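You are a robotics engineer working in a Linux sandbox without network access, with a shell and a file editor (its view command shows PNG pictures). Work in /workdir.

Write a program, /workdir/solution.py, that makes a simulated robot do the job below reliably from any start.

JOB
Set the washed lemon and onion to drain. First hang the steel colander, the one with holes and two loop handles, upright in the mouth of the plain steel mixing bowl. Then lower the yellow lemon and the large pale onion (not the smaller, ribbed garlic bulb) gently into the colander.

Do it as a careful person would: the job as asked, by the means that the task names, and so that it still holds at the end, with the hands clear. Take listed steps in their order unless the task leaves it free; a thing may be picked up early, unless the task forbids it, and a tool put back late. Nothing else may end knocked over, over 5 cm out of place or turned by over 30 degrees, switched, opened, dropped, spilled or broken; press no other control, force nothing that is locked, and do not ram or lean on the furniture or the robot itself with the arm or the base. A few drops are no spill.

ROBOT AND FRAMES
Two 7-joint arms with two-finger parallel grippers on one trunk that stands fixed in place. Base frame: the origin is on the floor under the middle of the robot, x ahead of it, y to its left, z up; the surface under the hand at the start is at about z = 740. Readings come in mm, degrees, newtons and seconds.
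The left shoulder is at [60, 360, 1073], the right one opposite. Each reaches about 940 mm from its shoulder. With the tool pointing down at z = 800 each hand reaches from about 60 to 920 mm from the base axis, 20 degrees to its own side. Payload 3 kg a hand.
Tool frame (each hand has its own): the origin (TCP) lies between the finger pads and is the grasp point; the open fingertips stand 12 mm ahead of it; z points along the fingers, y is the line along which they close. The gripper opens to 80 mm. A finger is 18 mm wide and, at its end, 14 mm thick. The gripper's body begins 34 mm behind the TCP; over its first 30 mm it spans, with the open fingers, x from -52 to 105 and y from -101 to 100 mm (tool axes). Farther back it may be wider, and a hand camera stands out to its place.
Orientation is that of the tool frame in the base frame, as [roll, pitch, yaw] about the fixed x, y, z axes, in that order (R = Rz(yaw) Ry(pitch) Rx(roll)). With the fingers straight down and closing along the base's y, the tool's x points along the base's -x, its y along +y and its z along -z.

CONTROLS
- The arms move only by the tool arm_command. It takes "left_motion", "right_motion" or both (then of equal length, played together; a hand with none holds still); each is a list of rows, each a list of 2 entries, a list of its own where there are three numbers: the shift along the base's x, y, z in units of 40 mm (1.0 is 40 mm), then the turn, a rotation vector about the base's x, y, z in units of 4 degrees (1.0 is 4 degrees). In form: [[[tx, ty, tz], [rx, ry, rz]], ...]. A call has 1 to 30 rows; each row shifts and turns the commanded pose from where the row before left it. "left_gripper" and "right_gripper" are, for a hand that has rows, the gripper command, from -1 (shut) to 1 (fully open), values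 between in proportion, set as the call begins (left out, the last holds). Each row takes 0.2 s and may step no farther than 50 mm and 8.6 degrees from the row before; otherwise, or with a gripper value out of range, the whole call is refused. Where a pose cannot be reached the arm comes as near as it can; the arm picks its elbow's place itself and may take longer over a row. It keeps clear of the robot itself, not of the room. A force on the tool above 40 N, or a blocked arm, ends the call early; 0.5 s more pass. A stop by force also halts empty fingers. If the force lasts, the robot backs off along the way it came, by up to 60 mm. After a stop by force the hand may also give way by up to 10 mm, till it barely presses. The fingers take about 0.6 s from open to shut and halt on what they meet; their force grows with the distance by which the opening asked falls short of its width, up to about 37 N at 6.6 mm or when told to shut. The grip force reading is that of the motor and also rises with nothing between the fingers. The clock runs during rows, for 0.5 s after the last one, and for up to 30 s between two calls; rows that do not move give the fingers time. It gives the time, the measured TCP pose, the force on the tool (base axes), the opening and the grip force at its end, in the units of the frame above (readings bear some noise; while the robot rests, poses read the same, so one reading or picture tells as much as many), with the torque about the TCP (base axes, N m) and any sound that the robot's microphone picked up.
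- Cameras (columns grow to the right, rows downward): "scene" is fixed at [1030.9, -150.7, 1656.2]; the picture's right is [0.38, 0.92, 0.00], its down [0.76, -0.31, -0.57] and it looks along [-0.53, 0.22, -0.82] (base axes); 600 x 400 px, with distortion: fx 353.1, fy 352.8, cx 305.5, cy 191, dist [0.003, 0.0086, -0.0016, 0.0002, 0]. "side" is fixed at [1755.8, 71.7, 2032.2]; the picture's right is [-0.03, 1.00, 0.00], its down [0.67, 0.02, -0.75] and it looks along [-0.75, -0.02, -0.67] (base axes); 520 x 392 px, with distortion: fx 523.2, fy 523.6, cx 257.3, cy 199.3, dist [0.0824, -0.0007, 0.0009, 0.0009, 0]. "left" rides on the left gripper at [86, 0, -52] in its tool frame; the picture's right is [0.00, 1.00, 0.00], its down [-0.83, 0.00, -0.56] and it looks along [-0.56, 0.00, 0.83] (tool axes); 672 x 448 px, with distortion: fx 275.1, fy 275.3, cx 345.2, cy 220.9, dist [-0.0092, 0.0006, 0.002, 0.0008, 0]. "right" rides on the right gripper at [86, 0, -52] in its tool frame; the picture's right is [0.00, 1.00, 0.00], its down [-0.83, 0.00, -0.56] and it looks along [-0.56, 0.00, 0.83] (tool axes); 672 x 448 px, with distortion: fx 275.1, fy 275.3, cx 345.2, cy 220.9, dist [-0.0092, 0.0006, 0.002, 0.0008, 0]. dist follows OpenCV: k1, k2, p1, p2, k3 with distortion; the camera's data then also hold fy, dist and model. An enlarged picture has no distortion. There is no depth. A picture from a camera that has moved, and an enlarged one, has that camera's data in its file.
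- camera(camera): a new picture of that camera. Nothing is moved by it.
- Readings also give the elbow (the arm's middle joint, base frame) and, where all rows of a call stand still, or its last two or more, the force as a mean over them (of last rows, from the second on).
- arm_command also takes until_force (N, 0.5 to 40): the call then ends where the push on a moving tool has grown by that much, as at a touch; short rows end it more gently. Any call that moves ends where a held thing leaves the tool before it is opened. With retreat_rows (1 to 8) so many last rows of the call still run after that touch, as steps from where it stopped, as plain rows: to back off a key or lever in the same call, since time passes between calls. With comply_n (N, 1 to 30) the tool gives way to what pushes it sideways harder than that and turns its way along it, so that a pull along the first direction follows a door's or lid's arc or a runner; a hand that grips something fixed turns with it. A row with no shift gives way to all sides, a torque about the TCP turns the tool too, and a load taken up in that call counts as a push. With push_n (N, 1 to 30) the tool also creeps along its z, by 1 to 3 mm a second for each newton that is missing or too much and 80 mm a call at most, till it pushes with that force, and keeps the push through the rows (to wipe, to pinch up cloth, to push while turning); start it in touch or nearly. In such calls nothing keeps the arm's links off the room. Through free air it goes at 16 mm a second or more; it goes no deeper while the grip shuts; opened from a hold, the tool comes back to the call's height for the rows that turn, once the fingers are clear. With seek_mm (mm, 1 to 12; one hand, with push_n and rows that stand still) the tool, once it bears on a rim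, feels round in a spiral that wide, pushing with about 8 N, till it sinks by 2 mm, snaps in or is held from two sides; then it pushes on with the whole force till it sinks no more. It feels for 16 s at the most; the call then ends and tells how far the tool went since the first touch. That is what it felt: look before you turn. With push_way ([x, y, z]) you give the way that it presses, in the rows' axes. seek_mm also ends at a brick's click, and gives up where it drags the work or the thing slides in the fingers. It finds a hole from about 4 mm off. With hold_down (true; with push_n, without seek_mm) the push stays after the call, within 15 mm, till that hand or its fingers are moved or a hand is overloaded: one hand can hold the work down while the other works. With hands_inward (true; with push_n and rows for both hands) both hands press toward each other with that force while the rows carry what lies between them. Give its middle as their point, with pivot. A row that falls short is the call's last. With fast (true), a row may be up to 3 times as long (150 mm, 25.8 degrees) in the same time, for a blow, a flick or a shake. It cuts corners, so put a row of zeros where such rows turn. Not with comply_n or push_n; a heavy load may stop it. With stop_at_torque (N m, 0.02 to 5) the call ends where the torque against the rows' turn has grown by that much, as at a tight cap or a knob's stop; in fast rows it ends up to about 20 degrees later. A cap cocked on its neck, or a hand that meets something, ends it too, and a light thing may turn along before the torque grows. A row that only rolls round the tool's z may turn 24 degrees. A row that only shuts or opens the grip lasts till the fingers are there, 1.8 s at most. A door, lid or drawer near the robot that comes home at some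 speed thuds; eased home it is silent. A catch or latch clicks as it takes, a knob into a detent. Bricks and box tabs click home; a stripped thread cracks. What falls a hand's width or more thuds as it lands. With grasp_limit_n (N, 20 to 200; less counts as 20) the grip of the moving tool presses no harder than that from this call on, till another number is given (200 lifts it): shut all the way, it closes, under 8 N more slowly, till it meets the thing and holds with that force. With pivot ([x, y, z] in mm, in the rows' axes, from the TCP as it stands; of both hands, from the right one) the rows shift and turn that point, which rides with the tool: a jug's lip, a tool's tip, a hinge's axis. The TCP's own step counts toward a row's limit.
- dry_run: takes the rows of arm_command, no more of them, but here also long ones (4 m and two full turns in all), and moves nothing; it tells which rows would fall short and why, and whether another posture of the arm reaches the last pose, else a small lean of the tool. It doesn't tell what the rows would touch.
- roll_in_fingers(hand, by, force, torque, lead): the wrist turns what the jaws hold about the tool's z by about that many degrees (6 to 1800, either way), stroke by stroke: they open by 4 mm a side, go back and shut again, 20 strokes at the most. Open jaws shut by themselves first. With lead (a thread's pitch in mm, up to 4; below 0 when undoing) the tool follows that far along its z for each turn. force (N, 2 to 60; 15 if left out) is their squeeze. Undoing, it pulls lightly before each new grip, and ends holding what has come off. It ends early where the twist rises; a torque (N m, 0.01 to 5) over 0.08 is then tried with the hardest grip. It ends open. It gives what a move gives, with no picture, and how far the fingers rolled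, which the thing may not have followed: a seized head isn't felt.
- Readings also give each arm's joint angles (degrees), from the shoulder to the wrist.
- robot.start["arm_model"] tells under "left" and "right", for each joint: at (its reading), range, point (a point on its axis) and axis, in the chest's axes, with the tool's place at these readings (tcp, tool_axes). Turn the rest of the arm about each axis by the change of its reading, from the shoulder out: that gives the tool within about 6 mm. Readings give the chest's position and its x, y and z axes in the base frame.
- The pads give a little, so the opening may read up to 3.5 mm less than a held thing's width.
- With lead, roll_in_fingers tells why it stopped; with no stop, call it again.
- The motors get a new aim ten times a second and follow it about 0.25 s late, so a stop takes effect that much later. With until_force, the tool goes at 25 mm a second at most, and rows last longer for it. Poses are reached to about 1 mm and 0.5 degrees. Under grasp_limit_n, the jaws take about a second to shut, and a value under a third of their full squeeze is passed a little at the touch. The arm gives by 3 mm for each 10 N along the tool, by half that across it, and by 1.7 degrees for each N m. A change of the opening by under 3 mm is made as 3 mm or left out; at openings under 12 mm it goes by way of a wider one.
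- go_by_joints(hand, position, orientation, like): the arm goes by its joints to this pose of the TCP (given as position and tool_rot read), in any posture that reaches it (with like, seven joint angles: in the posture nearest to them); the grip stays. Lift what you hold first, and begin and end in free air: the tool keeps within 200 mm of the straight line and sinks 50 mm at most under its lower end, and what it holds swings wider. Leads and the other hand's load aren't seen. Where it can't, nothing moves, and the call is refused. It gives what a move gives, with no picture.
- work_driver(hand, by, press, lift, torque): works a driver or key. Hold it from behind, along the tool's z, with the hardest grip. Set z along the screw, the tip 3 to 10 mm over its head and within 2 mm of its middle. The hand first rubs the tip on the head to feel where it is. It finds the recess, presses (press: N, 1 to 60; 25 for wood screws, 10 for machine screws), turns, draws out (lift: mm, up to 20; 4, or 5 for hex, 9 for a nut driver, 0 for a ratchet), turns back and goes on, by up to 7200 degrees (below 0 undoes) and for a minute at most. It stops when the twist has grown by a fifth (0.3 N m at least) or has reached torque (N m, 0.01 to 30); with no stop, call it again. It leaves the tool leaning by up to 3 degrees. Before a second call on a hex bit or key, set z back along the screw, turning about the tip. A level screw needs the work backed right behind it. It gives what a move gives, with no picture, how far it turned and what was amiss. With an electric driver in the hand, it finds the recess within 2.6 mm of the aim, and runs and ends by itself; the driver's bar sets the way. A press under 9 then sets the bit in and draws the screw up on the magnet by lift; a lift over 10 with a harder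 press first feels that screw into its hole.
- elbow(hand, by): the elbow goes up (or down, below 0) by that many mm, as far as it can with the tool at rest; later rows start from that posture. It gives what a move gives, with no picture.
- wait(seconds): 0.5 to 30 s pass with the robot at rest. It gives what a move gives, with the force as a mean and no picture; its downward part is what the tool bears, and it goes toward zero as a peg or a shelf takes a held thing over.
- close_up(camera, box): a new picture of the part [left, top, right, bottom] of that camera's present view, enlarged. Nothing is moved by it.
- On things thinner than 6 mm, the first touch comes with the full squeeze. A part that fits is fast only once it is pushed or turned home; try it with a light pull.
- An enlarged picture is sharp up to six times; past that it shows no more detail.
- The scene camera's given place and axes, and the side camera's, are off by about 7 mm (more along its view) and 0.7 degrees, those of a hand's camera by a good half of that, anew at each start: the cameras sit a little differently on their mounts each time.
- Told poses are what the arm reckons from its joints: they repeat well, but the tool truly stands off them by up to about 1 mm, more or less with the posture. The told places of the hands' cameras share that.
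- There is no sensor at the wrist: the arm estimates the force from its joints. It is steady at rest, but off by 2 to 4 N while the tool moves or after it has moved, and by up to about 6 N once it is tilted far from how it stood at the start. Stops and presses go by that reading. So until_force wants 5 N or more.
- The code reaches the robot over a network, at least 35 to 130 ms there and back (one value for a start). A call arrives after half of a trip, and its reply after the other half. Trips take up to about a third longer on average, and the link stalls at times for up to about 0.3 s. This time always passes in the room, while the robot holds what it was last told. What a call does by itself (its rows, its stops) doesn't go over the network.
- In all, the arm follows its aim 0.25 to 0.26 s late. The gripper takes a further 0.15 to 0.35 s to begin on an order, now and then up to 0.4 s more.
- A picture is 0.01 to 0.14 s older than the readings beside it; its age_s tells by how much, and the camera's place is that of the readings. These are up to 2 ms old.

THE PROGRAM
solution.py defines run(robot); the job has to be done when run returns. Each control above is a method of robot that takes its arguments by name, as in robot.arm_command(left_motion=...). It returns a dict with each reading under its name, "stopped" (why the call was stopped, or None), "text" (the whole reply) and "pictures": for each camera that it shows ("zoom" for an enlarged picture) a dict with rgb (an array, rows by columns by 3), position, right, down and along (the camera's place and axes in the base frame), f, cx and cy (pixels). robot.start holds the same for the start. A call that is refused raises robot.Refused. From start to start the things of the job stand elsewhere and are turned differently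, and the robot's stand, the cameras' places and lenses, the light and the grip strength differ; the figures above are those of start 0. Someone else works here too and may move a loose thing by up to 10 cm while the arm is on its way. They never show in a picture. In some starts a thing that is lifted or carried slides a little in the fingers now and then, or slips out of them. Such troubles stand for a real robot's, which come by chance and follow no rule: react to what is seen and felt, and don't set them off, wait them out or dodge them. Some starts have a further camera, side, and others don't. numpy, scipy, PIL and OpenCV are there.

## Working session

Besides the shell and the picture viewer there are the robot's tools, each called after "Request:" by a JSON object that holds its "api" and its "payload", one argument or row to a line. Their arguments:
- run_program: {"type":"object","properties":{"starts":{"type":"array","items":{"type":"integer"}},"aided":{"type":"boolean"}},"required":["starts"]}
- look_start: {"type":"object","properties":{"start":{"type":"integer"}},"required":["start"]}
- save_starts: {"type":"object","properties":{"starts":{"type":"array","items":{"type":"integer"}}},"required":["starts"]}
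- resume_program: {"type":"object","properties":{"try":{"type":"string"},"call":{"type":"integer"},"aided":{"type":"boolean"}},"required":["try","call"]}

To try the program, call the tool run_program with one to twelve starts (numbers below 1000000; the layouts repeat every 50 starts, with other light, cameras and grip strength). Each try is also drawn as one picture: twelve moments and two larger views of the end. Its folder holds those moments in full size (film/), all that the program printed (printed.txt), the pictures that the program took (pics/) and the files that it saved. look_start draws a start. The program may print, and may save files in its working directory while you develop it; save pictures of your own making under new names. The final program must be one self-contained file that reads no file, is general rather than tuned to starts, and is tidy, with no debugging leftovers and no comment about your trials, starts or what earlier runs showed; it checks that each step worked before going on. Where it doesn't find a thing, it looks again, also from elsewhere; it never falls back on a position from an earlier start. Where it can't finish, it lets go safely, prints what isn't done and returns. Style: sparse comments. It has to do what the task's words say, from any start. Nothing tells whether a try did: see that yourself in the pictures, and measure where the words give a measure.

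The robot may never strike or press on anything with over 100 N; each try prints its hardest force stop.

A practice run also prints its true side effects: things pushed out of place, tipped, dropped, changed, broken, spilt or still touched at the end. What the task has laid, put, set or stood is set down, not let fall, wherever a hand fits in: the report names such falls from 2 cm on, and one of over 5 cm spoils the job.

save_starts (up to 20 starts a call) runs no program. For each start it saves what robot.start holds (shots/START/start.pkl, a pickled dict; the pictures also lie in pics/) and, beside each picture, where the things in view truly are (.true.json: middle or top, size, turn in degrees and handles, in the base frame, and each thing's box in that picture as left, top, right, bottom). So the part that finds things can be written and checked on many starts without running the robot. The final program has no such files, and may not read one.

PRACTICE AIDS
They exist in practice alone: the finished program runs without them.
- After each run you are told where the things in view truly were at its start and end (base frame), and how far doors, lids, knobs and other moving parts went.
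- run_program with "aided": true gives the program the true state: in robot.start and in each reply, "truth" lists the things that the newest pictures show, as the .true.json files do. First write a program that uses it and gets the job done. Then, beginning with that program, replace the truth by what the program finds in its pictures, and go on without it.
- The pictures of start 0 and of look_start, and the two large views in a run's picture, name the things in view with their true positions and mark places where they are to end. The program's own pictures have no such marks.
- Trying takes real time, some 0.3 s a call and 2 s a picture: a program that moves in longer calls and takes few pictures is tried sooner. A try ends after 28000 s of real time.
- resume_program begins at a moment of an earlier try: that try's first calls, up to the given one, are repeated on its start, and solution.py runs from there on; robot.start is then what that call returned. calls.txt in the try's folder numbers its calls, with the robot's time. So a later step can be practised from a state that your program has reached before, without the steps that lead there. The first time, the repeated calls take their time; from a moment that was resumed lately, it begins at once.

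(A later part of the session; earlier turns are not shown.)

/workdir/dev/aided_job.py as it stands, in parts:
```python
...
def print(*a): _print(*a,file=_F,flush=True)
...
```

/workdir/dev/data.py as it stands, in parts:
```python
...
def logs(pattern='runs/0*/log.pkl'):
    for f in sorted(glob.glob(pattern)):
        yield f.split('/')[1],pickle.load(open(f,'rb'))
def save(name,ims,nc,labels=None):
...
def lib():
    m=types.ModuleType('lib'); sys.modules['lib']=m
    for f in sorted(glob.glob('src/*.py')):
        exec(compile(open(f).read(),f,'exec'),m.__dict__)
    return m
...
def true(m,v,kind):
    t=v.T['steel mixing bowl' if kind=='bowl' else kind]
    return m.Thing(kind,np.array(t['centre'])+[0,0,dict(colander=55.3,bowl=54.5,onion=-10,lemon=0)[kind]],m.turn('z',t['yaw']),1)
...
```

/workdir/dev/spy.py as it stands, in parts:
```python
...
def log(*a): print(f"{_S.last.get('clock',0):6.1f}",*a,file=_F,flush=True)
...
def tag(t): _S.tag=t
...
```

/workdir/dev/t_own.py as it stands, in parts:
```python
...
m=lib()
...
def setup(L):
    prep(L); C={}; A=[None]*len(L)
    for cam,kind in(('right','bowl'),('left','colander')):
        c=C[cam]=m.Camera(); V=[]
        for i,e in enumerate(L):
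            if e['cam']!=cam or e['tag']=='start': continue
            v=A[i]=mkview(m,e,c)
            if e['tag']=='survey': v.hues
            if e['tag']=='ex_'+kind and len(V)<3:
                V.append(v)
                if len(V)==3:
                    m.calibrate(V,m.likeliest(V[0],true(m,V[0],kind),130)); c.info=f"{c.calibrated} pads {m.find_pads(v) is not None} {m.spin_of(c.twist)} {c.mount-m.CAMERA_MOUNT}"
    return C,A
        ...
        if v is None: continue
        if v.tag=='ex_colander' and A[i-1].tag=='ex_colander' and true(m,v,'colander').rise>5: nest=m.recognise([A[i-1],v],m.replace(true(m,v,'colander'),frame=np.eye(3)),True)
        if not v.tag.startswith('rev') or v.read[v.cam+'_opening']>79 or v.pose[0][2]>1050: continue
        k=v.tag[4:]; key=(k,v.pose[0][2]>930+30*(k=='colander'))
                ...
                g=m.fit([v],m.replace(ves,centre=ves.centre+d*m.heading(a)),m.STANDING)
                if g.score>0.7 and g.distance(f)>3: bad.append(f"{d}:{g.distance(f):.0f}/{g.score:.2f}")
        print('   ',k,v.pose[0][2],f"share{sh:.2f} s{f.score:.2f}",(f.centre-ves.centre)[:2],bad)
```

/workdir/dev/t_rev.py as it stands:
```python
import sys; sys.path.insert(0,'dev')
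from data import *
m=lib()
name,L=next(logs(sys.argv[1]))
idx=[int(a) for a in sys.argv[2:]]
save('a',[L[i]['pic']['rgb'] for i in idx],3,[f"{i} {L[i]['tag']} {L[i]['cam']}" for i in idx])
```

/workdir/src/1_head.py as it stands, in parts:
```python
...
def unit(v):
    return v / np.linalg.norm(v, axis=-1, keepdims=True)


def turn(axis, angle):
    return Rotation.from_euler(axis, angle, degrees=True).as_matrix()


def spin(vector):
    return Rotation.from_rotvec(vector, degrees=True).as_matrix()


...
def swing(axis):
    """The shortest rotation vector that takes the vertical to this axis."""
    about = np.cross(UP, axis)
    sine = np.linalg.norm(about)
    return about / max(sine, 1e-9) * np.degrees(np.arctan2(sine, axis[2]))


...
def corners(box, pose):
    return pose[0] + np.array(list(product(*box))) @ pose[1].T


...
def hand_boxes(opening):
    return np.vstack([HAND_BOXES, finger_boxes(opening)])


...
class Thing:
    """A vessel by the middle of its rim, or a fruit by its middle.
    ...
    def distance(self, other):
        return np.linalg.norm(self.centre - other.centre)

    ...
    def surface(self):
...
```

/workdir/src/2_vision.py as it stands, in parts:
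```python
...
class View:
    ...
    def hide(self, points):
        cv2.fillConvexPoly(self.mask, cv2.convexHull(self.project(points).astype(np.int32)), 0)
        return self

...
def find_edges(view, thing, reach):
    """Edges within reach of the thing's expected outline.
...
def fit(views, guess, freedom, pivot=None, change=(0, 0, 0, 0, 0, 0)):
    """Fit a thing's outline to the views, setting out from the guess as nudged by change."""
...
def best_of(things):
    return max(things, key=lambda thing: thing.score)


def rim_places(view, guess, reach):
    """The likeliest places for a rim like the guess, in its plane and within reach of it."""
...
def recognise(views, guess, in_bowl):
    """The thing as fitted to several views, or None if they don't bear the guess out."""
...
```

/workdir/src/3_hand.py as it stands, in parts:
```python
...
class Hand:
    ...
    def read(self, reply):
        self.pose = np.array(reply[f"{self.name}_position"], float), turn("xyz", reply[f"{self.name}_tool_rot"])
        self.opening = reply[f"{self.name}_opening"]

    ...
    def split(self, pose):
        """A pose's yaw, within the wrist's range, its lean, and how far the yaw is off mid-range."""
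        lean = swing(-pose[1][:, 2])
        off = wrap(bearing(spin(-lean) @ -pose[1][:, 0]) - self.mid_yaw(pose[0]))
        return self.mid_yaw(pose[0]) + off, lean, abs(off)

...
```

```bash
cd /workdir && cat > dev/t_watch.py <<'EOF'
import sys; sys.path.insert(0,'dev')
from t_own import *
for name,L in logs(sys.argv[1]):
    C,A=setup(L); nest=None
    for i,v in enumerate(A):
        if v is None: continue
        if v.tag=='ex_colander' and A[i-1].tag=='ex_colander' and true(m,v,'colander').rise>5: nest=m.recognise([A[i-1],v],m.replace(true(m,v,'colander'),frame=np.eye(3)),True)
        if not v.tag.startswith('rev') or v.read[v.cam+'_opening']<79: continue
        k=v.tag[4:]; o='left' if v.cam=='right' else 'right'
        pose=(np.array(v.read[o+'_position'],float),m.turn('xyz',v.read[o+'_tool_rot']))
        for box in np.vstack([m.hand_boxes(v.read[o+'_opening']),[m.WRIST_BOX]]): v.hide(m.corners(box,pose))
        load=true(m,v,k); ves=true(m,v,'bowl') if k=='colander' else m.replace(nest,centre=np.r_[true(m,v,'colander').centre[:2]+(nest.centre-true(m,A[0+[j for j in range(i) if A[j] is not None and A[j].tag=='ex_colander'][-1]],'colander').centre)[:2],nest.centre[2]])
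        v.hide(load.surface())
        t=time.time()
        F=[m.fit([v],p,m.STANDING) for p in [ves,*m.rim_places(v,ves,130)]]
        f=m.best_of(F)
        print(name,i,k,int(pose[0][2]),f"share{m.find_edges(v,f,5)[3]:.2f} s{f.score:.2f}",(f.centre-ves.centre),[f"{g.distance(f):.0f}/{g.score:.2f}" for g in F if g.distance(f)>3 and g.score>0.4],f'{time.time()-t:.1f}s')
EOF
python3 dev/t_watch.py 'runs/01[12]*/log.pkl' 2>&1 | cut -c1-200
```

```text
011_start2 22 colander 994 share0.70 s0.83 [-1.4 -0.1 -0. ] [] 0.2s
011_start2 24 colander 911 share0.49 s1.00 [-1.2 -2.2 -0. ] [] 0.2s
012_start0 17 colander 996 share0.71 s0.85 [-0.2 -0.2 -0. ] [] 0.3s
012_start0 19 colander 912 share0.47 s0.96 [ 0.7 -2.9 -0. ] [] 0.2s
012_start1 13 colander 997 share0.70 s0.83 [ 0.7 -1.2 -0. ] [] 0.1s
012_start1 15 colander 913 share0.53 s1.00 [ 0.7 -4.2 -0. ] ['129/0.60'] 0.2s
012_start10 17 colander 995 share0.71 s0.84 [ 1.4 -1.3  0. ] [] 0.1s
012_start10 19 colander 912 share0.50 s0.98 [ 1.5 -3.4 -0. ] [] 0.2s
012_start4 13 colander 995 share0.72 s0.84 [ 0.5 -1.6 -0. ] [] 0.1s
012_start4 15 colander 911 share0.50 s1.00 [ 0.6 -4.2 -0. ] [] 0.1s
012_start4 17 colander 994 share0.70 s0.87 [ 0.5 -1.3  0. ] [] 0.1s
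012_start4 19 colander 911 share0.47 s1.00 [ 0.4 -4.2 -0. ] [] 0.1s
012_start5 16 colander 995 share0.70 s0.83 [ 0.   0.1 -0. ] [] 0.1s
012_start5 18 colander 911 share0.45 s0.89 [ 0.8 -2.8 -0. ] [] 0.1s
012_start6 13 colander 995 share0.70 s0.83 [-0.4  1.9 -0. ] [] 0.1s
012_start6 15 colander 911 share0.48 s1.00 [-0.4 -2.7 -0. ] [] 0.1s
012_start7 17 colander 995 share0.71 s0.82 [-2.8 -4.4 -0. ] [] 0.1s
012_start7 19 colander 995 share0.72 s0.85 [-3.  -4.3 -0. ] [] 0.1s
012_start7 21 colander 911 share0.55 s0.97 [-2.3 -6.9 -0. ] [] 0.2s
012_start7 23 colander 995 share0.72 s0.86 [-2.7 -4.2 -0.1] [] 0.1s
012_start7 25 colander 996 share0.72 s0.89 [-2.8 -4.2 -0. ] [] 0.1s
012_start7 27 colander 912 share0.56 s1.00 [-2.5 -6.5 -0. ] [] 0.2s
012_start7 29 colander 996 share0.72 s0.87 [-2.6 -4.1 -0. ] [] 0.1s
012_start7 31 colander 997 share0.73 s0.84 [-2.9 -4.4 -0.1] [] 0.1s
012_start7 33 colander 913 share0.56 s0.99 [-2.5 -7.1 -0. ] [] 0.1s
012_start7 41 colander 995 share0.69 s0.89 [-3.1 -4.6 -0. ] [] 0.1s
012_start7 43 colander 995 share0.71 s0.86 [-2.3 -4.1 -0.1] [] 0.1s
012_start7 45 colander 995 share0.72 s0.84 [-2.6 -4.3 -0.1] [] 0.1s
012_start7 47 colander 996 share0.73 s0.84 [-2.8 -4.7 -0. ] [] 0.1s
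012_start7 49 colander 996 share0.72 s0.85 [-2.6 -4.  -0. ] [] 0.1s
012_start7 51 colander 996 share0.72 s0.86 [-2.6 -4.3 -0.1] [] 0.1s
012_start7 59 colander 994 share0.70 s0.85 [-2.6 -3.8 -0.1] [] 0.1s
012_start7 61 colander 994 share0.72 s0.91 [-2.8 -4.1 -0.1] [] 0.1s
012_start7 63 colander 994 share0.73 s0.86 [-2.9 -4.2 -0. ] [] 0.1s
012_start7 65 colander 909 share0.54 s0.94 [-2.4 -6.3 -0. ] [] 0.1s
012_start7 67 colander 994 share0.72 s0.91 [-2.9 -4.4 -0. ] [] 0.1s
012_start7 69 colander 909 share0.53 s1.00 [-2.5 -6.4 -0. ] [] 0.2s
012_start8 13 colander 997 share0.70 s0.85 [-0.2 -0.9 -0. ] ['163/0.69'] 0.1s
012_start8 15 colander 911 share0.44 s0.92 [ 0.5 -3.7 -0. ] [] 0.1s
012_start9 13 colander 995 share0.71 s0.84 [ 0.4 -0.3 -0. ] [] 0.1s
012_start9 15 colander 911 share0.52 s0.98 [ 0.8 -3.1 -0. ] [] 0.1s
```

```bash
cd /workdir && for d in runs/012_*; do echo $d; awk '/approach/{n=0; print substr($0,1,60)} /^ *[0-9.]+     fit/{ if(n>=0 && inapp) print "     ",$0} /approach/{inapp=1} /   -> /{inapp=0}' $d/dev.txt | grep -B3 -E "s0\.[0-4]|err \[ *-?[0-9]{2}" | cut -c1-150; done
```

```text
runs/012_start0
  41.1 approach left colander [371.2 200.1 840.4] yaw-90 lea
        43.8     fit colander [469.4 200.7 852.1] s1.00 tilt0.0 yaw90 | err [-0.6  0.7  0.8] yaw0 T0
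        48.5     fit colander [456.5 183.  852. ] s0.12 tilt0.0 yaw90 | err [44.5 54.   0.7] yaw-1 T0
runs/012_start1
runs/012_start10
  42.2 approach left colander [421.  149.6 840.2] yaw-90 lea
        45.2     fit colander [518.7 150.9 851.7] s1.00 tilt0.0 yaw90 | err [-1.3  0.9  0.4] yaw-0 T0
        49.9     fit colander [516.8 161.8 851.7] s0.27 tilt0.0 yaw90 | err [-29.2 -57.2   0.4] yaw1 T0
runs/012_start3
 158.9 approach left colander [584.  701.  821.7] yaw-80 lea
       163.1     fit colander [675.5 722.1 837.7] s0.44 tilt2.8 yaw100 | err [256.5 488.1 -13.6] yaw15 T0
 178.9 approach left colander [584.4 724.4 830.8] yaw-94 lea
       183.7     fit colander [673.9 722.1 842.6] s0.27 tilt3.0 yaw86 | err [254.9 488.1  -8.7] yaw1 T0
 192.9 approach left colander [600.5 665.6 830. ] yaw-58 lea
       199.1     fit colander [675.5 719.6 841.5] s0.34 tilt2.7 yaw102 | err [256.5 485.6  -9.8] yaw17 T0
 215.9 approach left colander [587.2 701.  828.4] yaw100 lea
       219.2     fit colander [678.6 713.5 841.7] s0.40 tilt2.7 yaw100 | err [259.6 479.5  -9.6] yaw15 T0
 247.6 approach left colander [323.6 224.5 847.7] yaw-86 lea
       253.3     fit colander [418.8 237.4 852.4] s0.39 tilt5.2 yaw84 | err [-0.2  3.4  1.1] yaw-1 T0
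 261.7 approach left colander [331.9 191.3 849.2] yaw-66 lea
       267.1     fit colander [418.8 235.1 852.8] s0.37 tilt4.9 yaw84 | err [-0.2  1.1  1.5] yaw-1 T0
runs/012_start4
  42.9 approach left colander [421.4 199.2 839.9] yaw-90 lea
        45.8     fit colander [519.1 200.3 851.3] s0.99 tilt0.0 yaw90 | err [-0.9  0.3 -0. ] yaw-0 T0
        50.6     fit colander [519.1 200.5 851.3] s0.76 tilt0.0 yaw90 | err [-0.9  0.5 -0. ] yaw0 T0
        54.0     fit colander [518.9 202.  851.3] s0.48 tilt0.0 yaw90 | err [-1.1  2.  -0. ] yaw0 T0
runs/012_start5
runs/012_start6
runs/012_start7
  40.8 approach left colander [371.8 200.4 840. ] yaw-90 lea
        43.5     fit colander [469.4 200.8 851.6] s1.00 tilt0.0 yaw90 | err [-0.6  0.8  0.3] yaw0 T0
        48.1     fit colander [453.1 176.3 851.6] s0.13 tilt0.0 yaw90 | err [15.1 63.3  0.3] yaw-0 T0
runs/012_start8
runs/012_start9
```

```bash
cd /workdir && sed -i 's/v.read\[v.cam+._opening.\]<79: continue/v.pose[0][2]<1050: continue/' dev/t_watch.py && python3 dev/t_watch.py 'runs/01[12]*/log.pkl' 2>&1 | grep -v colander | cut -c1-200; python3 - <<'EOF'
import pickle
L=pickle.load(open('runs/012_start9/log.pkl','rb'))
for i,e in enumerate(L[17:28],17):
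    print(i,e['tag'],e['cam'],e['read']['clock'],e['read']['right_position'],e['read']['right_elbow'],[(t['name'][:5],t['centre']) for t in e['truth'] if t['name'] in('colander','steel mixing bowl')])
EOF
cat runs/012_start9/printed.txt
```

```text
011_start2 34 lemon 940 share0.85 s0.99 [ 0.6  0.7 -0. ] ['22/0.47', '153/0.43'] 0.2s
011_start2 36 lemon 852 share0.57 s1.00 [ 0.3  0.8 -0. ] ['23/0.61', '156/0.52', '23/0.59'] 0.1s
011_start2 46 onion 939 share0.80 s0.97 [ 0.4  0.1 -0. ] ['22/0.45'] 0.2s
011_start2 48 onion 862 share0.76 s1.00 [-0.1  0.3 -0. ] ['22/0.47', '22/0.50'] 0.2s
012_start0 29 lemon 941 share0.75 s1.00 [-1.  -0.9  0. ] ['21/0.57'] 0.2s
012_start0 31 lemon 855 share0.61 s1.00 [-0.8 -1.2  0. ] ['19/0.44', '21/0.64', '21/0.62'] 0.1s
012_start0 41 onion 940 share0.76 s1.00 [-1.3 -0.6  0. ] ['21/0.52', '22/0.44'] 0.2s
012_start0 43 onion 867 share0.58 s0.76 [-3.7 20.6  0.4] [] 0.2s
012_start0 45 onion 941 share0.72 s0.98 [-0.6 -0.5  0. ] ['22/0.64'] 0.2s
012_start0 47 onion 940 share0.78 s0.99 [-0.9  0.1  0. ] ['21/0.56'] 0.2s
012_start0 49 onion 868 share0.67 s1.00 [-0.8  0.5  0. ] ['21/0.66', '21/0.64'] 0.2s
012_start1 25 lemon 940 share0.83 s0.97 [-1.3  0.3 -0. ] ['19/0.50', '18/0.49'] 0.2s
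012_start1 27 lemon 853 share0.60 s1.00 [-1.   0.4 -0. ] ['19/0.68', '19/0.64'] 0.2s
012_start1 29 lemon 940 share0.81 s0.95 [-1.3  0.3 -0. ] ['19/0.50', '118/0.43'] 0.2s
012_start1 31 lemon 939 share0.80 s0.94 [-1.2  0.6 -0. ] ['19/0.50', '18/0.49', '118/0.41'] 0.2s
012_start1 33 lemon 853 share0.57 s0.94 [-1.   0.5 -0. ] ['19/0.71', '19/0.71'] 0.1s
012_start1 43 onion 939 share0.82 s0.95 [-1.3  0.4 -0. ] ['19/0.50'] 0.1s
012_start1 45 onion 867 share0.78 s1.00 [-1.5  0.4 -0. ] ['19/0.52', '19/0.53'] 0.1s
012_start10 29 lemon 940 share0.82 s0.94 [ 0.2  1.1 -0. ] ['19/0.52'] 0.2s
012_start10 31 lemon 855 share0.60 s0.92 [-0.2  1.3 -0. ] ['20/0.71', '19/0.71'] 0.1s
012_start10 41 onion 941 share0.78 s0.95 [-0.  1. -0.] ['20/0.52'] 0.2s
012_start10 43 onion 873 share0.62 s0.99 [-0.3  1.1 -0. ] ['20/0.59', '19/0.58'] 0.1s
012_start4 29 lemon 940 share0.82 s0.93 [-0.4  0.8 -0.1] ['18/0.44'] 0.2s
012_start4 31 lemon 853 share0.57 s1.00 [ 0.1 -0.1 -0. ] ['20/0.67', '19/0.64', '156/0.48'] 0.2s
012_start4 41 onion 940 share0.80 s0.98 [ 0.3 -0.1 -0.1] ['19/0.51'] 0.2s
012_start4 43 onion 866 share0.62 s0.59 [-2.3 19.   0.1] ['10/0.56', '10/0.56'] 0.2s
012_start5 28 lemon 940 share0.76 s0.93 [-0.  -0.1 -0.1] ['23/0.50'] 0.2s
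012_start5 30 lemon 853 share0.55 s0.97 [ 0.  -0.7 -0. ] ['23/0.70'] 0.2s
012_start5 40 onion 939 share0.81 s0.95 [-0.1  1.  -0.1] ['23/0.51', '23/0.52'] 0.1s
012_start5 42 onion 865 share0.78 s1.00 [ 0.1 -0.6 -0.1] ['23/0.55', '24/0.57'] 0.1s
012_start6 25 lemon 940 share0.82 s1.00 [-0.3 -1.  -0. ] ['23/0.52'] 0.2s
012_start6 27 lemon 852 share0.55 s1.00 [-0.5 -0.4 -0. ] ['22/0.62', '21/0.64'] 0.1s
012_start6 37 onion 941 share0.82 s0.93 [-0.4 -0.2 -0. ] ['21/0.45', '21/0.46'] 0.2s
012_start6 39 onion 865 share0.68 s0.96 [-0.5 -0.5 -0. ] ['22/0.58', '21/0.53'] 0.1s
012_start7 79 lemon 938 share0.76 s0.97 [-0.   0.9 -0.1] ['21/0.49'] 0.2s
012_start7 81 lemon 852 share0.60 s1.00 [-0.5  1.  -0. ] ['22/0.54', '21/0.54'] 0.1s
012_start7 91 onion 939 share0.73 s0.93 [-1.   1.9 -0. ] ['22/0.51', '21/0.54'] 0.1s
012_start7 93 onion 865 share0.64 s1.00 [-0.6  1.4 -0. ] ['22/0.58', '22/0.57'] 0.1s
012_start8 25 lemon 940 share0.75 s0.99 [ 0.7 -0.2 -0. ] ['28/0.47'] 0.1s
012_start8 27 lemon 852 share0.59 s1.00 [ 0.7 -0.8 -0. ] ['28/0.63', '30/0.60'] 0.1s
012_start8 37 onion 940 share0.78 s0.99 [ 0.9 -0.5 -0. ] ['29/0.54'] 0.1s
012_start8 39 onion 860 share0.40 s0.98 [ 0.6 -0.5 -0. ] ['29/0.78', '89/0.70', '74/0.41'] 0.1s
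012_start9 25 lemon 940 share0.81 s0.88 [-0.1  4.7 -0.1] ['18/0.52'] 0.2s
012_start9 27 lemon 940 share0.82 s0.90 [-0.   5.1 -0.1] ['19/0.52', '18/0.52'] 0.2s
012_start9 29 lemon 854 share0.59 s1.00 [-0.1  5.4 -0. ] ['18/0.68', '18/0.66'] 0.2s
012_start9 31 lemon 938 share0.82 s0.88 [-0.6  4.7 -0.1] ['18/0.52'] 0.2s
012_start9 33 lemon 939 share0.82 s0.91 [-0.4  4.9 -0.1] ['18/0.50'] 0.2s
012_start9 35 lemon 852 share0.55 s1.00 [-0.3  5.2 -0. ] ['18/0.78', '18/0.75'] 0.2s
012_start9 45 onion 940 share0.77 s0.91 [-0.6  2.1 -0.1] ['17/0.57'] 0.2s
012_start9 47 onion 865 share0.64 s0.62 [-3.1 19.6 -0. ] ['189/0.42'] 0.2s
17 release left 78.6 [548.1, -403.5, 1199.9] [88.8, -419.2, 1393.1] [('colan', [491.0, -88.0, 816.0]), ('steel', [493.0, -88.0, 795.0])]
18 ex_colander right 91.2 [528.6, -48.5, 1119.0] [190.0, -232.1, 1344.0] [('colan', [494.0, -88.0, 808.0]), ('steel', [493.0, -88.0, 795.0])]
19 ex_colander right 95.2 [461.3, -154.5, 1129.8] [58.9, -416.1, 1395.0] [('colan', [494.0, -88.0, 808.0]), ('steel', [493.0, -88.0, 795.0])]
20 ex_lemon right 99.0 [761.6, -108.9, 1053.4] [274.0, -227.0, 1280.0] [('colan', [494.0, -88.0, 808.0]), ('steel', [493.0, -88.0, 795.0])]
21 ex_lemon right 102.6 [788.0, -156.0, 1042.4] [301.0, -265.1, 1272.1] [('colan', [494.0, -88.0, 808.0]), ('steel', [493.0, -88.0, 795.0])]
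22 app_lemon right 111.7 [800.7, -63.3, 866.4] [301.1, -182.9, 1205.0] [('colan', [494.0, -88.0, 808.0]), ('steel', [493.0, -88.0, 795.0])]
23 app_lemon right 115.2 [839.7, -75.6, 816.0] [333.0, -195.9, 1144.0] [('colan', [494.0, -88.0, 808.0])]
24 app_lemon right 118.6 [872.4, -85.2, 772.3] [354.0, -217.9, 1070.9] [('colan', [507.0, -86.0, 819.0])]
25 rev_lemon left 135.4 [518.3, -62.3, 940.2] [157.0, -301.1, 1379.0] [('colan', [479.0, -92.0, 808.0]), ('steel', [478.0, -92.0, 795.0])]
26 rev_lemon right 135.4 [518.3, -62.3, 940.2] [157.0, -301.1, 1379.0] [('colan', [479.0, -92.0, 808.0]), ('steel', [478.0, -92.0, 795.0])]
27 rev_lemon left 140.2 [512.2, -73.7, 940.1] [150.1, -305.0, 1382.0] [('colan', [479.0, -92.0, 808.0]), ('steel', [478.0, -92.0, 795.0])]
The colander hangs in the bowl, with the lemon and the onion in it.
```

```bash
cd /workdir && ls runs/012_start9/film runs/012_start9/pics | head -80 | tr '\n' ' '; python3 - <<'EOF'
import pickle
L=pickle.load(open('runs/012_start9/log.pkl','rb'))
for i in (22,23,24):
    r=L[i]['read']; print({k:v for k,v in r.items() if k.startswith('right')})
S=pickle.load(open('shots/9/start.pkl','rb'))
print(S['arm_model']['right']); print(S['chest position'])
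EOF
python3 dev/t_rev.py runs/012_start9/log.pkl 22 23 24
```

```text
runs/012_start9/film: 00_0s.png 01_25s.png 02_37s.png 03_58s.png 04_69s.png 05_95s.png 06_110s.png 07_138s.png 08_156s.png 09_193s.png 10_219s.png 11_254s.png  runs/012_start9/pics: 000_left.json 000_left.png 000_right.json 000_right.png 000_scene.json 000_scene.png 000_side.json 000_side.png 004_left.json 004_left.png 009_right.json 009_right.png 013_right.json 013_right.png 016_right.json 016_right.png 020_right.json 020_right.png 025_left.json 025_left.png 029_left.json 029_left.png 033_left.json 033_left.png 036_left.json 036_left.png 039_left.json 039_left.png 041_left.json 041_left.png 052_right.json 052_right.png 053_left.json 053_left.png 055_right.json 055_right.png 056_left.json 056_left.png 059_left.json 059_left.png 066_right.json 066_right.png 070_right.json 070_right.png 073_right.json 073_right.png 077_right.json 077_right.png 082_right.json 082_right.png 084_right.json 084_right.png 087_right.json 087_right.png 096_left.json 096_left.png 097_right.json 097_right.png 104_left.json 104_left.png 105_right.json 105_right.png 107_left.json 107_left.png 108_right.json {'right_position': [800.7, -63.3, 866.4], 'right_tool_rot': [-172.0, -37.9, -30.1], 'right_force': [-0.8, -1.6, 0.9], 'right_moment': [0.15, 0.1, 0.07], 'right_opening': 74.1, 'right_finger_force': 0.1, 'right_joint angles': [43.2, 52.8, -25.7, 84.4, -23.4, 20.4, -100.6], 'right_elbow': [301.1, -182.9, 1205.0], "right joints allow a turn about the tool's z of": [270.0, -120.0], 'right_mean force': [-2.5, -0.61, 1.01]}
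{'right_position': [839.7, -75.6, 816.0], 'right_tool_rot': [-172.0, -37.8, -30.1], 'right_force': [-0.4, -1.0, 2.1], 'right_moment': [-0.09, -0.06, 0.23], 'right_opening': 74.1, 'right_finger_force': 0.1, 'right_joint angles': [36.6, 63.8, -22.4, 70.6, -21.7, 21.6, -103.0], 'right_elbow': [333.0, -195.9, 1144.0], "right joints allow a turn about the tool's z of": [260.0, -120.0], 'right_mean force': [-2.5, -0.61, 1.01]}
{'right_position': [872.4, -85.2, 772.3], 'right_tool_rot': [-172.0, -37.8, -30.1], 'right_force': [0.1, 0.6, 1.4], 'right_moment': [-0.04, 0.14, 0.04], 'right_opening': 74.1, 'right_finger_force': 0.0, 'right_joint angles': [30.6, 76.5, -19.5, 52.2, -19.8, 26.0, -106.3], 'right_elbow': [354.0, -217.9, 1070.9], "right joints allow a turn about the tool's z of": [250.0, -110.0], 'right_mean force': [-2.5, -0.61, 1.01]}
{'at': [25.05, -6.08, 5.34, 120.37, 0.63, 65.68, 30.09], 'range': [[-164.0, 164.0], [-99.0, 99.0], [-164.0, 164.0], [6.0, 174.0], [-164.0, 164.0], [-33.0, 179.0], [-209.0, 119.0]], 'point': [[60.0, -360.0, 0.0], [60.0, -360.0, 0.0], [29.7, -374.2, 314.2], [100.4, -332.6, 322.9], [432.1, -139.3, 239.9], [432.1, -139.3, 239.9], [508.2, -95.2, 132.9]], 'axis': [[0.0, 0.0, 1.0], [-0.4233, 0.906, 0.0], [-0.0959, -0.0448, 0.9944], [-0.5054, 0.8628, -0.0099], [0.7883, 0.457, -0.4119], [-0.5015, 0.8652, 0.0002], [-0.0001, 0.0001, -1.0]], 'slides': [False, False, False, False, False, False, False], 'tcp': [508.2, -95.1, 32.9], 'tool_axes': [[-1.0, -0.0001, 0.0001], [-0.0001, 1.0, 0.0001], [-0.0001, 0.0001, -1.0]]}
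[0.2, -0.0, 1073.2]
```

View /workdir/runs/012_start9/film.png

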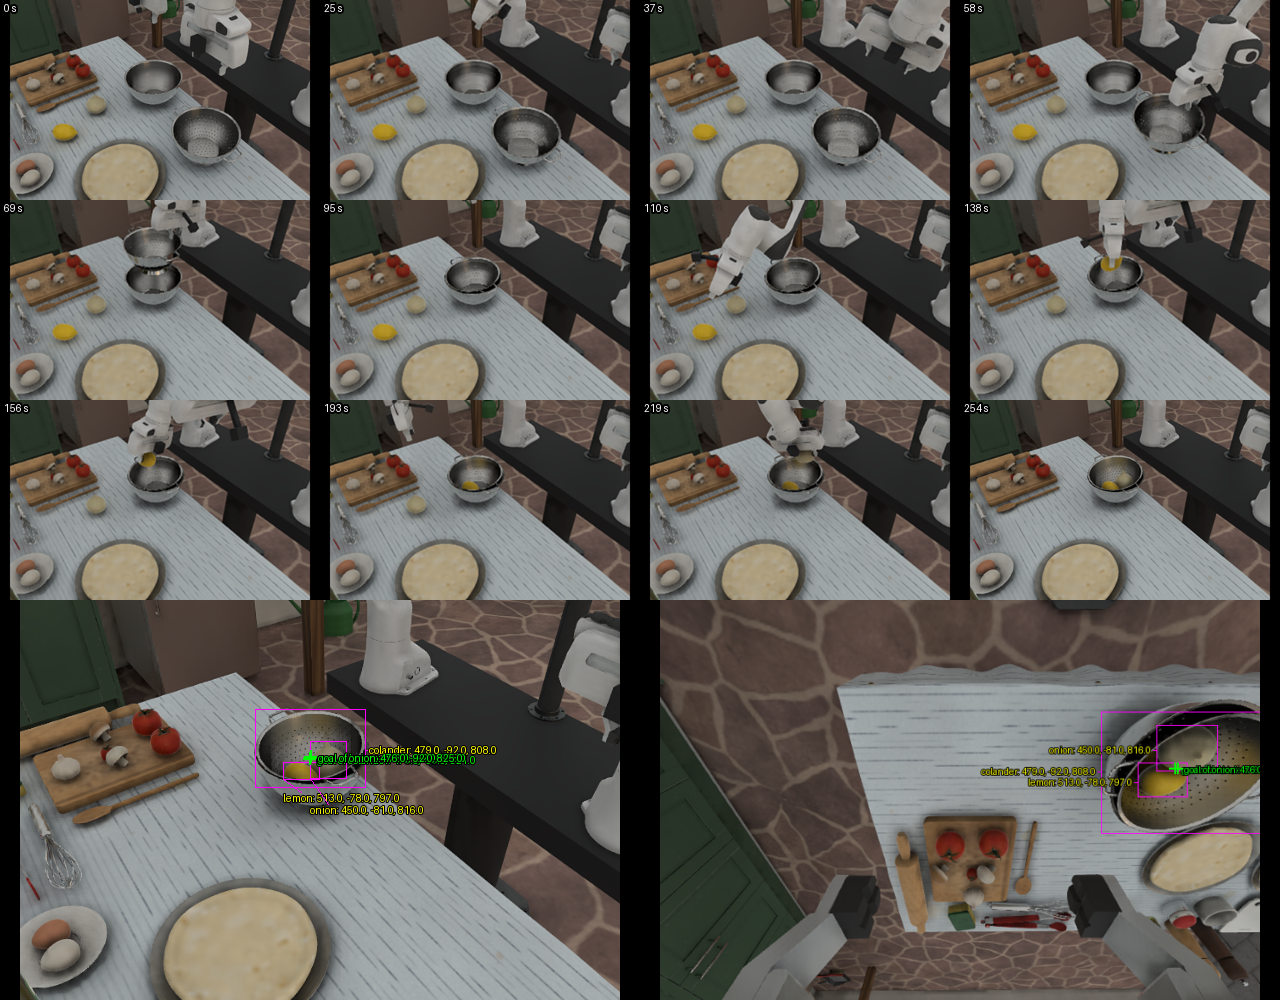

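```bash
cd /workdir && cat > dev/t_arm.py <<'EOF'
import sys; sys.path.insert(0,'dev')
from data import *
m=lib()
def fk(S,side,q):
    A=S['arm_model'][side]; P=np.array(A['point']+[A['tcp']],float); X=np.array(A['axis'],float); X=m.unit(X)
    for j in range(7):
        R=m.spin(X[j]*(q[j]-A['at'][j])); P[j+1:]=P[j]+(P[j+1:]-P[j])@R.T; X[j+1:]=X[j+1:]@R.T
    return P+S['chest position'],X
if __name__=='__main__':
  L=pickle.load(open('runs/012_start9/log.pkl','rb')); S=pickle.load(open('shots/9/start.pkl','rb'))
  nest=m.Thing('colander',np.array([497.7,-88.2,863.7]),m.turn('z',90))
  for i in (23,24):
    r=L[i]['read']; P,X=fk(S,'right',r['right_joint angles']); print(P,X*100,r['right_elbow'])
    pts=nest.surface(); loc=(pts-P[4])@np.array([X[4],X[5],np.cross(X[4],X[5])]).T
    k=np.argsort(np.hypot(loc[:,1],loc[:,2]))[:400:25]; print(loc[k])
EOF
python3 dev/t_arm.py; find / -iname "*panda*" -o -iname "*franka*" 2>/dev/null | grep -v ^/proc | head -3
```

```text
[[  60.2 -360.  1073.2]
 [  60.2 -360.  1073.2]
 [ 287.9 -191.  1212.7]
 [ 333.6 -196.1 1144.2]
 [ 667.3 -107.2  957.1]
 [ 667.3 -107.2  957.1]
 [ 780.9  -57.7  895.2]
 [ 840.4  -76.2  817. ]] [[  0.    0.  100. ]
 [-59.6  80.3   0. ]
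 [ 72.   53.5  44.1]
 [-41.6  84.3 -34.2]
 [ 76.3  11.9 -63.6]
 [-57.   58.9 -57.3]
 [ 59.6 -18.4 -78.1]] [333.0, -195.9, 1144.0]
[[  11.8   94.5  -61.4]
 [  16.   108.1  -71.1]
 [ -17.2   79.3 -117. ]
 [  -9.6   89.4 -123.4]
 [  30.3  149.3  -63.1]
 [  15.2  169.4  -29.3]
 [  23.9  173.6  -43.9]
 [  30.6  147.8 -112.7]
 [   2.7  191.3  -20.3]
 [ -28.9  198.6    1.1]
 [  21.2  197.3  -49. ]
 [ -96.9  112.7 -175.1]
 [  31.1  179.1 -115.1]
 [   9.6  152.2 -153.9]
 [  26.9  185.6 -118.9]
 [ -32.8  221.4   24.5]]
[[  60.2 -360.  1073.2]
 [  60.2 -360.  1073.2]
 [ 324.7 -203.7 1147. ]
 [ 354.3 -218.1 1071.3]
 [ 696.7 -113.7  909.7]
 [ 696.7 -113.7  909.7]
 [ 812.9  -67.1  850.4]
 [ 872.4  -85.6  772.2]] [[  0.    0.  100. ]
 [-50.9  86.1   0. ]
 [ 83.7  49.5  23.3]
 [-41.3  85.1 -32.4]
 [ 79.7  16.5 -58.1]
 [-53.8  63.2 -55.8]
 [ 59.5 -18.4 -78.2]] [354.0, -217.9, 1070.9]
[[ -47.1   80.7  -47.9]
 [ -41.1  109.5  -14.8]
 [ -36.7  107.   -60.9]
 [ -33.1  129.3  -36.4]
 [ -42.2  142.6  -10.8]
 [-126.3   75.5 -133. ]
 [ -42.6  115.8 -109.2]
 [ -28.3  141.3  -88.7]
 [-154.6   93.7 -143.6]
 [-154.2   68.6 -164.4]
 [ -63.   182.3    6.1]
 [ -34.7  183.4  -37.6]
 [-112.   112.5 -155.8]
 [-195.7  134.  -143.4]
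 [-174.3  132.6 -149.9]
 [ -38.7  197.9  -45.7]]
```

View /workdir/runs/012_start9/film/06_110s.png

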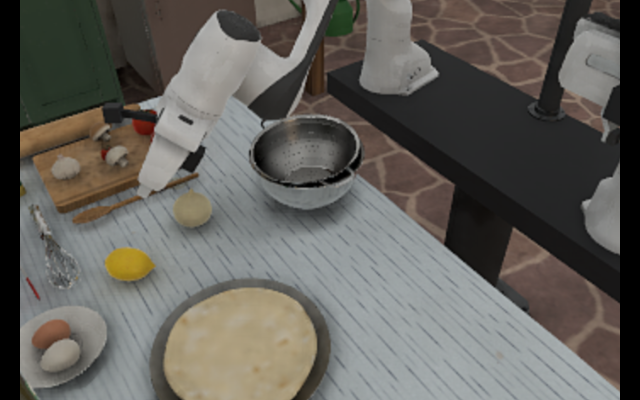

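```bash
cd /workdir && ls shots | tr '\n' ' '; cat > dev/t_arm2.py <<'EOF'
from t_arm import *
for name,L in logs('runs/01[12]*/log.pkl'):
    S=pickle.load(open(f"shots/{name.split('start')[1]}/start.pkl",'rb'))
    for i,e in enumerate(L):
        if not(e['tag'].startswith('app') and (i+1==len(L) or L[i+1]['tag']!=e['tag']) or e['tag']=='release'): continue
        r=e['read']; s=e['cam']; P,X=fk(S,s,r[s+'_joint angles'])
        u=m.unit(P[4]-P[0]); up=m.unit(m.UP-u*u[2]); el=P[3]-P[0]
        sw=np.degrees(np.arctan2(el@np.cross(up,u),el@up))
        z=m.turn('xyz',r[s+'_tool_rot'])[:,2]
        print(name[4:],e['tag'],s,P[7].round(),'lean',m.swing(-z)[:2],'swivel',round(sw),'d',round(np.linalg.norm(P[4]-P[0])),'b',X[5]*100,'sign',round(m.unit(np.cross(X[4],z))@X[5],2),'q6',r[s+'_joint angles'][5], 'Wz',P[4][2].round())
EOF
cd /workdir && PYTHONPATH=dev python3 dev/t_arm2.py | grep -v "start3"
```

```text
0 1 10 11 12 13 14 15 16 17 18 19 2 20 21 22 23 24 25 26 27 28 29 3 4 5 6 7 8 9 Traceback (most recent call last):
  File "/workdir/dev/t_arm2.py", line 1, in <module>
    from t_arm import *
  File "/workdir/dev/t_arm.py", line 2, in <module>
    from data import *
  File "/workdir/dev/data.py", line 1, in <module>
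    import pickle,glob,json,numpy as np,cv2,types,sys,time
ModuleNotFoundError: No module named 'cv2'
```

```bash
cd /workdir && python3 dev/t_arm2.py | grep -v "start3"
```

```text
start2 app_colander left [363. 200. 878.] lean [  0.1 -12.2] swivel -3 d 221 b [67.  72.8 14.7] sign -1.0 q6 9.5 Wz 1066.0
start2 app_colander left [390. 288. 841.] lean [  0.2 -12. ] swivel 1 d 245 b [83.3 52.2 18. ] sign -1.0 q6 1.3 Wz 1034.0
start2 release left [ 360. -206.  865.] lean [-1.2 -9.5] swivel -8 d 534 b [89.5 42.3 14.2] sign -1.0 q6 34.0 Wz 1061.0
start2 app_lemon right [ 770. -252.  765.] lean [-0.1  0.2] swivel 11 d 640 b [ -1.2 100.   -0.2] sign 1.0 q6 45.4 Wz 972.0
start2 release right [ 483. -251.  804.] lean [-14.3 -10.5] swivel 6 d 358 b [-84.6  45.5 -27.7] sign 1.0 q6 14.9 Wz 1012.0
start2 app_onion right [ 646. -218.  771.] lean [-32.9  19. ] swivel 11 d 629 b [-51.6  78.9 -33.3] sign 1.0 q6 73.5 Wz 979.0
start2 release right [ 452. -196.  815.] lean [19.3  6.8] swivel 4 d 366 b [47.  84.9 24.1] sign 1.0 q6 30.7 Wz 1031.0
start0 app_colander left [362. 200. 877.] lean [ -0.1 -11.8] swivel -1 d 222 b [70.6 69.3 14.6] sign -1.0 q6 10.0 Wz 1067.0
start0 app_colander left [311. 125. 841.] lean [  0.8 -12.1] swivel -1 d 251 b [97.3 10.1 20.9] sign -1.0 q6 9.0 Wz 1043.0
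start0 release left [ 318. -144.  866.] lean [-1.4 -9.5] swivel 6 d 465 b [98.4  7.3 16.1] sign -1.0 q6 30.8 Wz 1067.0
start0 app_lemon right [ 725. -211.  770.] lean [ 0.1 -0.1] swivel 9 d 601 b [-7.6 99.7  0.4] sign 1.0 q6 39.2 Wz 977.0
start0 release right [ 436. -190.  807.] lean [-20.6  -2. ] swivel 3 d 368 b [-83.3  50.8 -22. ] sign 1.0 q6 31.8 Wz 1025.0
start0 app_onion right [ 830. -178.  774.] lean [-32.7 -19. ] swivel 17 d 692 b [-55.5  57.4 -60.2] sign 1.0 q6 51.5 Wz 948.0
start0 release right [ 410. -132.  820.] lean [11.1  5.7] swivel 1 d 344 b [ 5.1 98.1 18.8] sign 1.0 q6 21.6 Wz 1031.0
start1 app_colander left [470. 199. 841.] lean [  0.1 -11.9] swivel 0 d 327 b [72.7 66.9 15.4] sign -1.0 q6 7.4 Wz 1031.0
start1 release left [ 423. -142.  867.] lean [-0.2 -9.4] swivel 9 d 518 b [95.7 24.2 15.8] sign -1.0 q6 35.7 Wz 1068.0
start1 app_lemon right [835. -81. 770.] lean [  5.1 -13.9] swivel 9 d 698 b [-25.8  96.6   2.5] sign 1.0 q6 40.2 Wz 947.0
start1 release right [ 553. -126.  806.] lean [  5.8 -15.9] swivel 0 d 417 b [-67.1  73.2 -11.6] sign 1.0 q6 0.7 Wz 980.0
start1 app_onion right [ 806. -178.  774.] lean [-35.6 -13.3] swivel 2 d 691 b [-63.4  53.  -56.3] sign 1.0 q6 62.0 Wz 959.0
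start1 release right [ 504. -163.  820.] lean [-8.3  7.4] swivel 0 d 437 b [-51.2  85.7  -5.8] sign 1.0 q6 37.8 Wz 1039.0
start10 app_colander left [413. 153. 876.] lean [  0.  -12.1] swivel 0 d 291 b [77.5 60.9 16.6] sign -1.0 q6 12.7 Wz 1067.0
start10 app_colander left [444. 222. 841.] lean [  0.2 -12.1] swivel -1 d 296 b [73.7 65.6 16.1] sign -1.0 q6 4.6 Wz 1032.0
start10 release left [ 382. -116.  866.] lean [-1.7 -9.4] swivel 4 d 468 b [95.5 25.6 15.1] sign -1.0 q6 28.4 Wz 1064.0
start10 app_lemon right [ 661. -160.  771.] lean [-14.2  17.1] swivel 6 d 629 b [-38.2  91.6 -11.9] sign 1.0 q6 65.5 Wz 994.0
start10 release right [ 510. -121.  809.] lean [  6.5 -15.1] swivel 1 d 379 b [-65.2  75.3  -8.9] sign -1.0 q6 -2.3 Wz 983.0
start10 app_onion right [ 579. -353.  775.] lean [ 27.3 -23.4] swivel 12 d 443 b [ 92.1 -11.1  37.4] sign 1.0 q6 37.1 Wz 982.0
start10 release right [ 469. -168.  826.] lean [-22.   15.7] swivel 4 d 456 b [-60.3  78.3 -14.8] sign 1.0 q6 55.1 Wz 1048.0
start4 app_colander left [421. 200. 840.] lean [  0.1 -12.1] swivel 1 d 292 b [86.3 47.1 18.5] sign -1.0 q6 5.6 Wz 1033.0
start4 release left [ 406. -212.  866.] lean [-1.7 -9.2] swivel 12 d 564 b [97.2 17.9 15.2] sign -1.0 q6 39.9 Wz 1065.0
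start4 app_lemon right [ 859. -181.  770.] lean [11.5 -9.4] swivel 3 d 703 b [-4.6 98.  19.3] sign 1.0 q6 46.5 Wz 956.0
start4 release right [ 540. -218.  806.] lean [  2.6 -17.1] swivel 4 d 373 b [-57.2  80.8 -13.9] sign -1.0 q6 -4.6 Wz 980.0
start4 app_onion right [ 711. -176.  772.] lean [-37.6   6.5] swivel -1 d 671 b [-65.6  63.8 -40.4] sign 1.0 q6 76.4 Wz 976.0
start4 release right [ 472. -224.  818.] lean [-4.2 25.2] swivel -2 d 444 b [-26.2  96.4   4.7] sign 1.0 q6 53.8 Wz 1043.0
start5 app_colander left [270. 169. 968.] lean [  0.3 -12.1] swivel 45 d 213 b [97.4  8.2 21. ] sign -1.0 q6 63.6 Wz 1169.0
start5 app_colander left [306. 138. 840.] lean [  4.3 -10.9] swivel 10 d 261 b [98.  -7.8 18.4] sign -1.0 q6 22.0 Wz 1051.0
start5 release left [ 327. -138.  867.] lean [-1.7 -9.3] swivel -20 d 462 b [72.6 68.   9.8] sign -1.0 q6 29.2 Wz 1059.0
start5 app_lemon right [ 735. -215.  769.] lean [-0.1  0.2] swivel 7 d 611 b [-11.1  99.4  -0.2] sign 1.0 q6 40.7 Wz 976.0
start5 release right [ 448. -180.  806.] lean [-15.6  -9. ] swivel 3 d 360 b [-89.4  37.1 -25. ] sign 1.0 q6 22.1 Wz 1019.0
start5 app_onion right [ 835. -104.  772.] lean [ 31.2 -17.9] swivel -7 d 675 b [26.6 77.  58. ] sign 1.0 q6 28.0 Wz 932.0
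start5 release right [ 406. -135.  818.] lean [12.9  9.6] swivel 0 d 348 b [ 8.3 97.4 21.1] sign 1.0 q6 25.7 Wz 1032.0
start6 app_colander left [411. 174. 841.] lean [ -1.2 -11.9] swivel 0 d 292 b [87.8 44.6 17.7] sign -1.0 q6 5.1 Wz 1033.0
start6 release left [ 492. -102.  865.] lean [-1.6 -9.3] swivel 6 d 523 b [89.1 43.4 13.3] sign -1.0 q6 32.4 Wz 1061.0
start6 app_lemon right [ 796. -145.  769.] lean [ 0.  -0.4] swivel 13 d 686 b [-17.   98.5   0.1] sign 1.0 q6 54.1 Wz 975.0
start6 release right [ 625. -126.  805.] lean [ -5.7 -15.8] swivel 8 d 492 b [-60.2  75.9 -24.9] sign 1.0 q6 15.2 Wz 990.0
start6 app_onion right [ 629. -335.  775.] lean [ 27.8 -22.7] swivel 18 d 482 b [90.3  2.4 42.9] sign 1.0 q6 41.0 Wz 978.0
start6 release right [ 567. -135.  818.] lean [-7.6  8.9] swivel 14 d 512 b [-26.3  96.1  -9. ] sign 1.0 q6 46.7 Wz 1037.0
start7 app_colander left [364. 201. 877.] lean [  0.2 -12. ] swivel -3 d 222 b [67.1 72.7 14.4] sign -1.0 q6 9.7 Wz 1066.0
start7 app_colander left [339. 115. 840.] lean [ -0.  -11.8] swivel 1 d 278 b [97.2 12.2 20.1] sign -1.0 q6 9.8 Wz 1041.0
start7 release left [339. 115. 842.] lean [ -0.3 -11.8] swivel 1 d 276 b [97.  13.7 20.3] sign -1.0 q6 9.4 Wz 1042.0
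start7 app_colander left [335. 114. 841.] lean [ -0.  -11.8] swivel 1 d 276 b [97.3 11.  20.3] sign -1.0 q6 9.8 Wz 1042.0
start7 release left [335. 115. 841.] lean [ -0.1 -12.1] swivel 1 d 276 b [97.4  9.2 20.7] sign -1.0 q6 9.9 Wz 1042.0
start7 app_colander left [334. 114. 842.] lean [  0.1 -12.1] swivel 1 d 275 b [97.3 10.1 20.8] sign -1.0 q6 10.3 Wz 1043.0
start7 release left [ 361. -156.  865.] lean [  0.3 -10.6] swivel 15 d 504 b [98.3 -1.5 18.5] sign -1.0 q6 38.9 Wz 1069.0
start7 app_lemon right [ 760. -123.  768.] lean [-11.1   4.2] swivel 8 d 686 b [-38.3  91.1 -15.1] sign 1.0 q6 62.5 Wz 983.0
start7 release right [ 477. -204.  805.] lean [-18.4  -3. ] swivel 6 d 386 b [-74.9  61.5 -24.6] sign 1.0 q6 27.9 Wz 1019.0
start7 app_onion right [ 674. -146.  773.] lean [24.5 29.1] swivel 16 d 658 b [25.4 91.6 31. ] sign 1.0 q6 81.6 Wz 983.0
start7 release right [ 454. -141.  818.] lean [13.   4.9] swivel 5 d 380 b [21.  95.7 20.2] sign 1.0 q6 26.5 Wz 1031.0
start8 app_colander left [472. 149. 844.] lean [ -0.1 -12. ] swivel 1 d 351 b [80.3 57.  17.1] sign -1.0 q6 10.4 Wz 1035.0
start8 release left [ 442. -292.  865.] lean [-4.8 -8.1] swivel 15 d 643 b [95.9 26.  11.4] sign -1.0 q6 47.1 Wz 1059.0
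start8 app_lemon right [ 927. -223.  770.] lean [ -0.1 -30. ] swivel 23 d 719 b [-10.7  99.2  -6.3] sign 1.0 q6 34.1 Wz 906.0
start8 release right [ 548. -371.  805.] lean [-15.2  -6.6] swivel 13 d 388 b [-28.6  91.5 -28.4] sign 1.0 q6 12.6 Wz 1001.0
start8 app_onion right [ 760. -284.  772.] lean [-37.2   6.7] swivel 31 d 675 b [-34.4  76.9 -53.9] sign 1.0 q6 67.4 Wz 962.0
start8 release right [ 536. -311.  812.] lean [23.1  3.7] swivel 17 d 432 b [73.4 64.1 22.3] sign 1.0 q6 47.4 Wz 1031.0
start9 app_colander left [420. 250. 842.] lean [ -0. -12.] swivel 0 d 270 b [77.5 60.9 16.5] sign -1.0 q6 2.7 Wz 1033.0
start9 release left [395. -88. 866.] lean [-0.1 -9.7] swivel 6 d 458 b [96.  22.7 16.4] sign -1.0 q6 29.8 Wz 1067.0
start9 app_lemon right [872. -86. 772.] lean [-11.4 -36.8] swivel 20 d 702 b [-53.8  63.2 -55.8] sign 1.0 q6 26.0 Wz 910.0
start9 release right [515. -93. 806.] lean [ -5.2 -16.5] swivel 5 d 423 b [-89.   34.5 -29.7] sign 1.0 q6 12.2 Wz 1002.0
start9 app_onion right [ 722. -148.  774.] lean [-38.1  -0. ] swivel 11 d 671 b [-62.9  61.2 -48. ] sign 1.0 q6 70.0 Wz 971.0
start9 release right [449. -76. 818.] lean [ 4.8 26.3] swivel 2 d 473 b [-18.   96.8  17.7] sign 1.0 q6 54.0 Wz 1039.0
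```

```bash
cd /workdir && cat > dev/t_arm3.py <<'EOF'
from t_arm import *
ims=[]
for n in (0,9,5,3):
    S=pickle.load(open(f'shots/{n}/start.pkl','rb'))
    for cam in ('side','scene'):
        if cam not in S['pictures']: continue
        p=S['pictures'][cam]; im=cv2.resize(np.ascontiguousarray(p['rgb']),None,fx=2,fy=2,interpolation=cv2.INTER_CUBIC)
        for s in('left','right'):
            P,X=fk(S,s,S[s+'_joint angles'])
            def pr(Q):
                l=(Q-p['position'])@np.array([p['right'],p['down'],p['along']]).T; return tuple((2*(np.array([p['cx'],p['cy']])+p['f']*l[:2]/l[2])).astype(int).tolist())
            cv2.line(im,pr(P[4]),pr(P[4]+130*X[5]),(255,0,0),1); cv2.line(im,pr(P[4]),pr(P[3]),(0,255,0),1)
        if cam=='side': ims.append(im[:400])
save('a',ims[:2],1)
EOF
python3 dev/t_arm3.py
```

```text
(no output)
```

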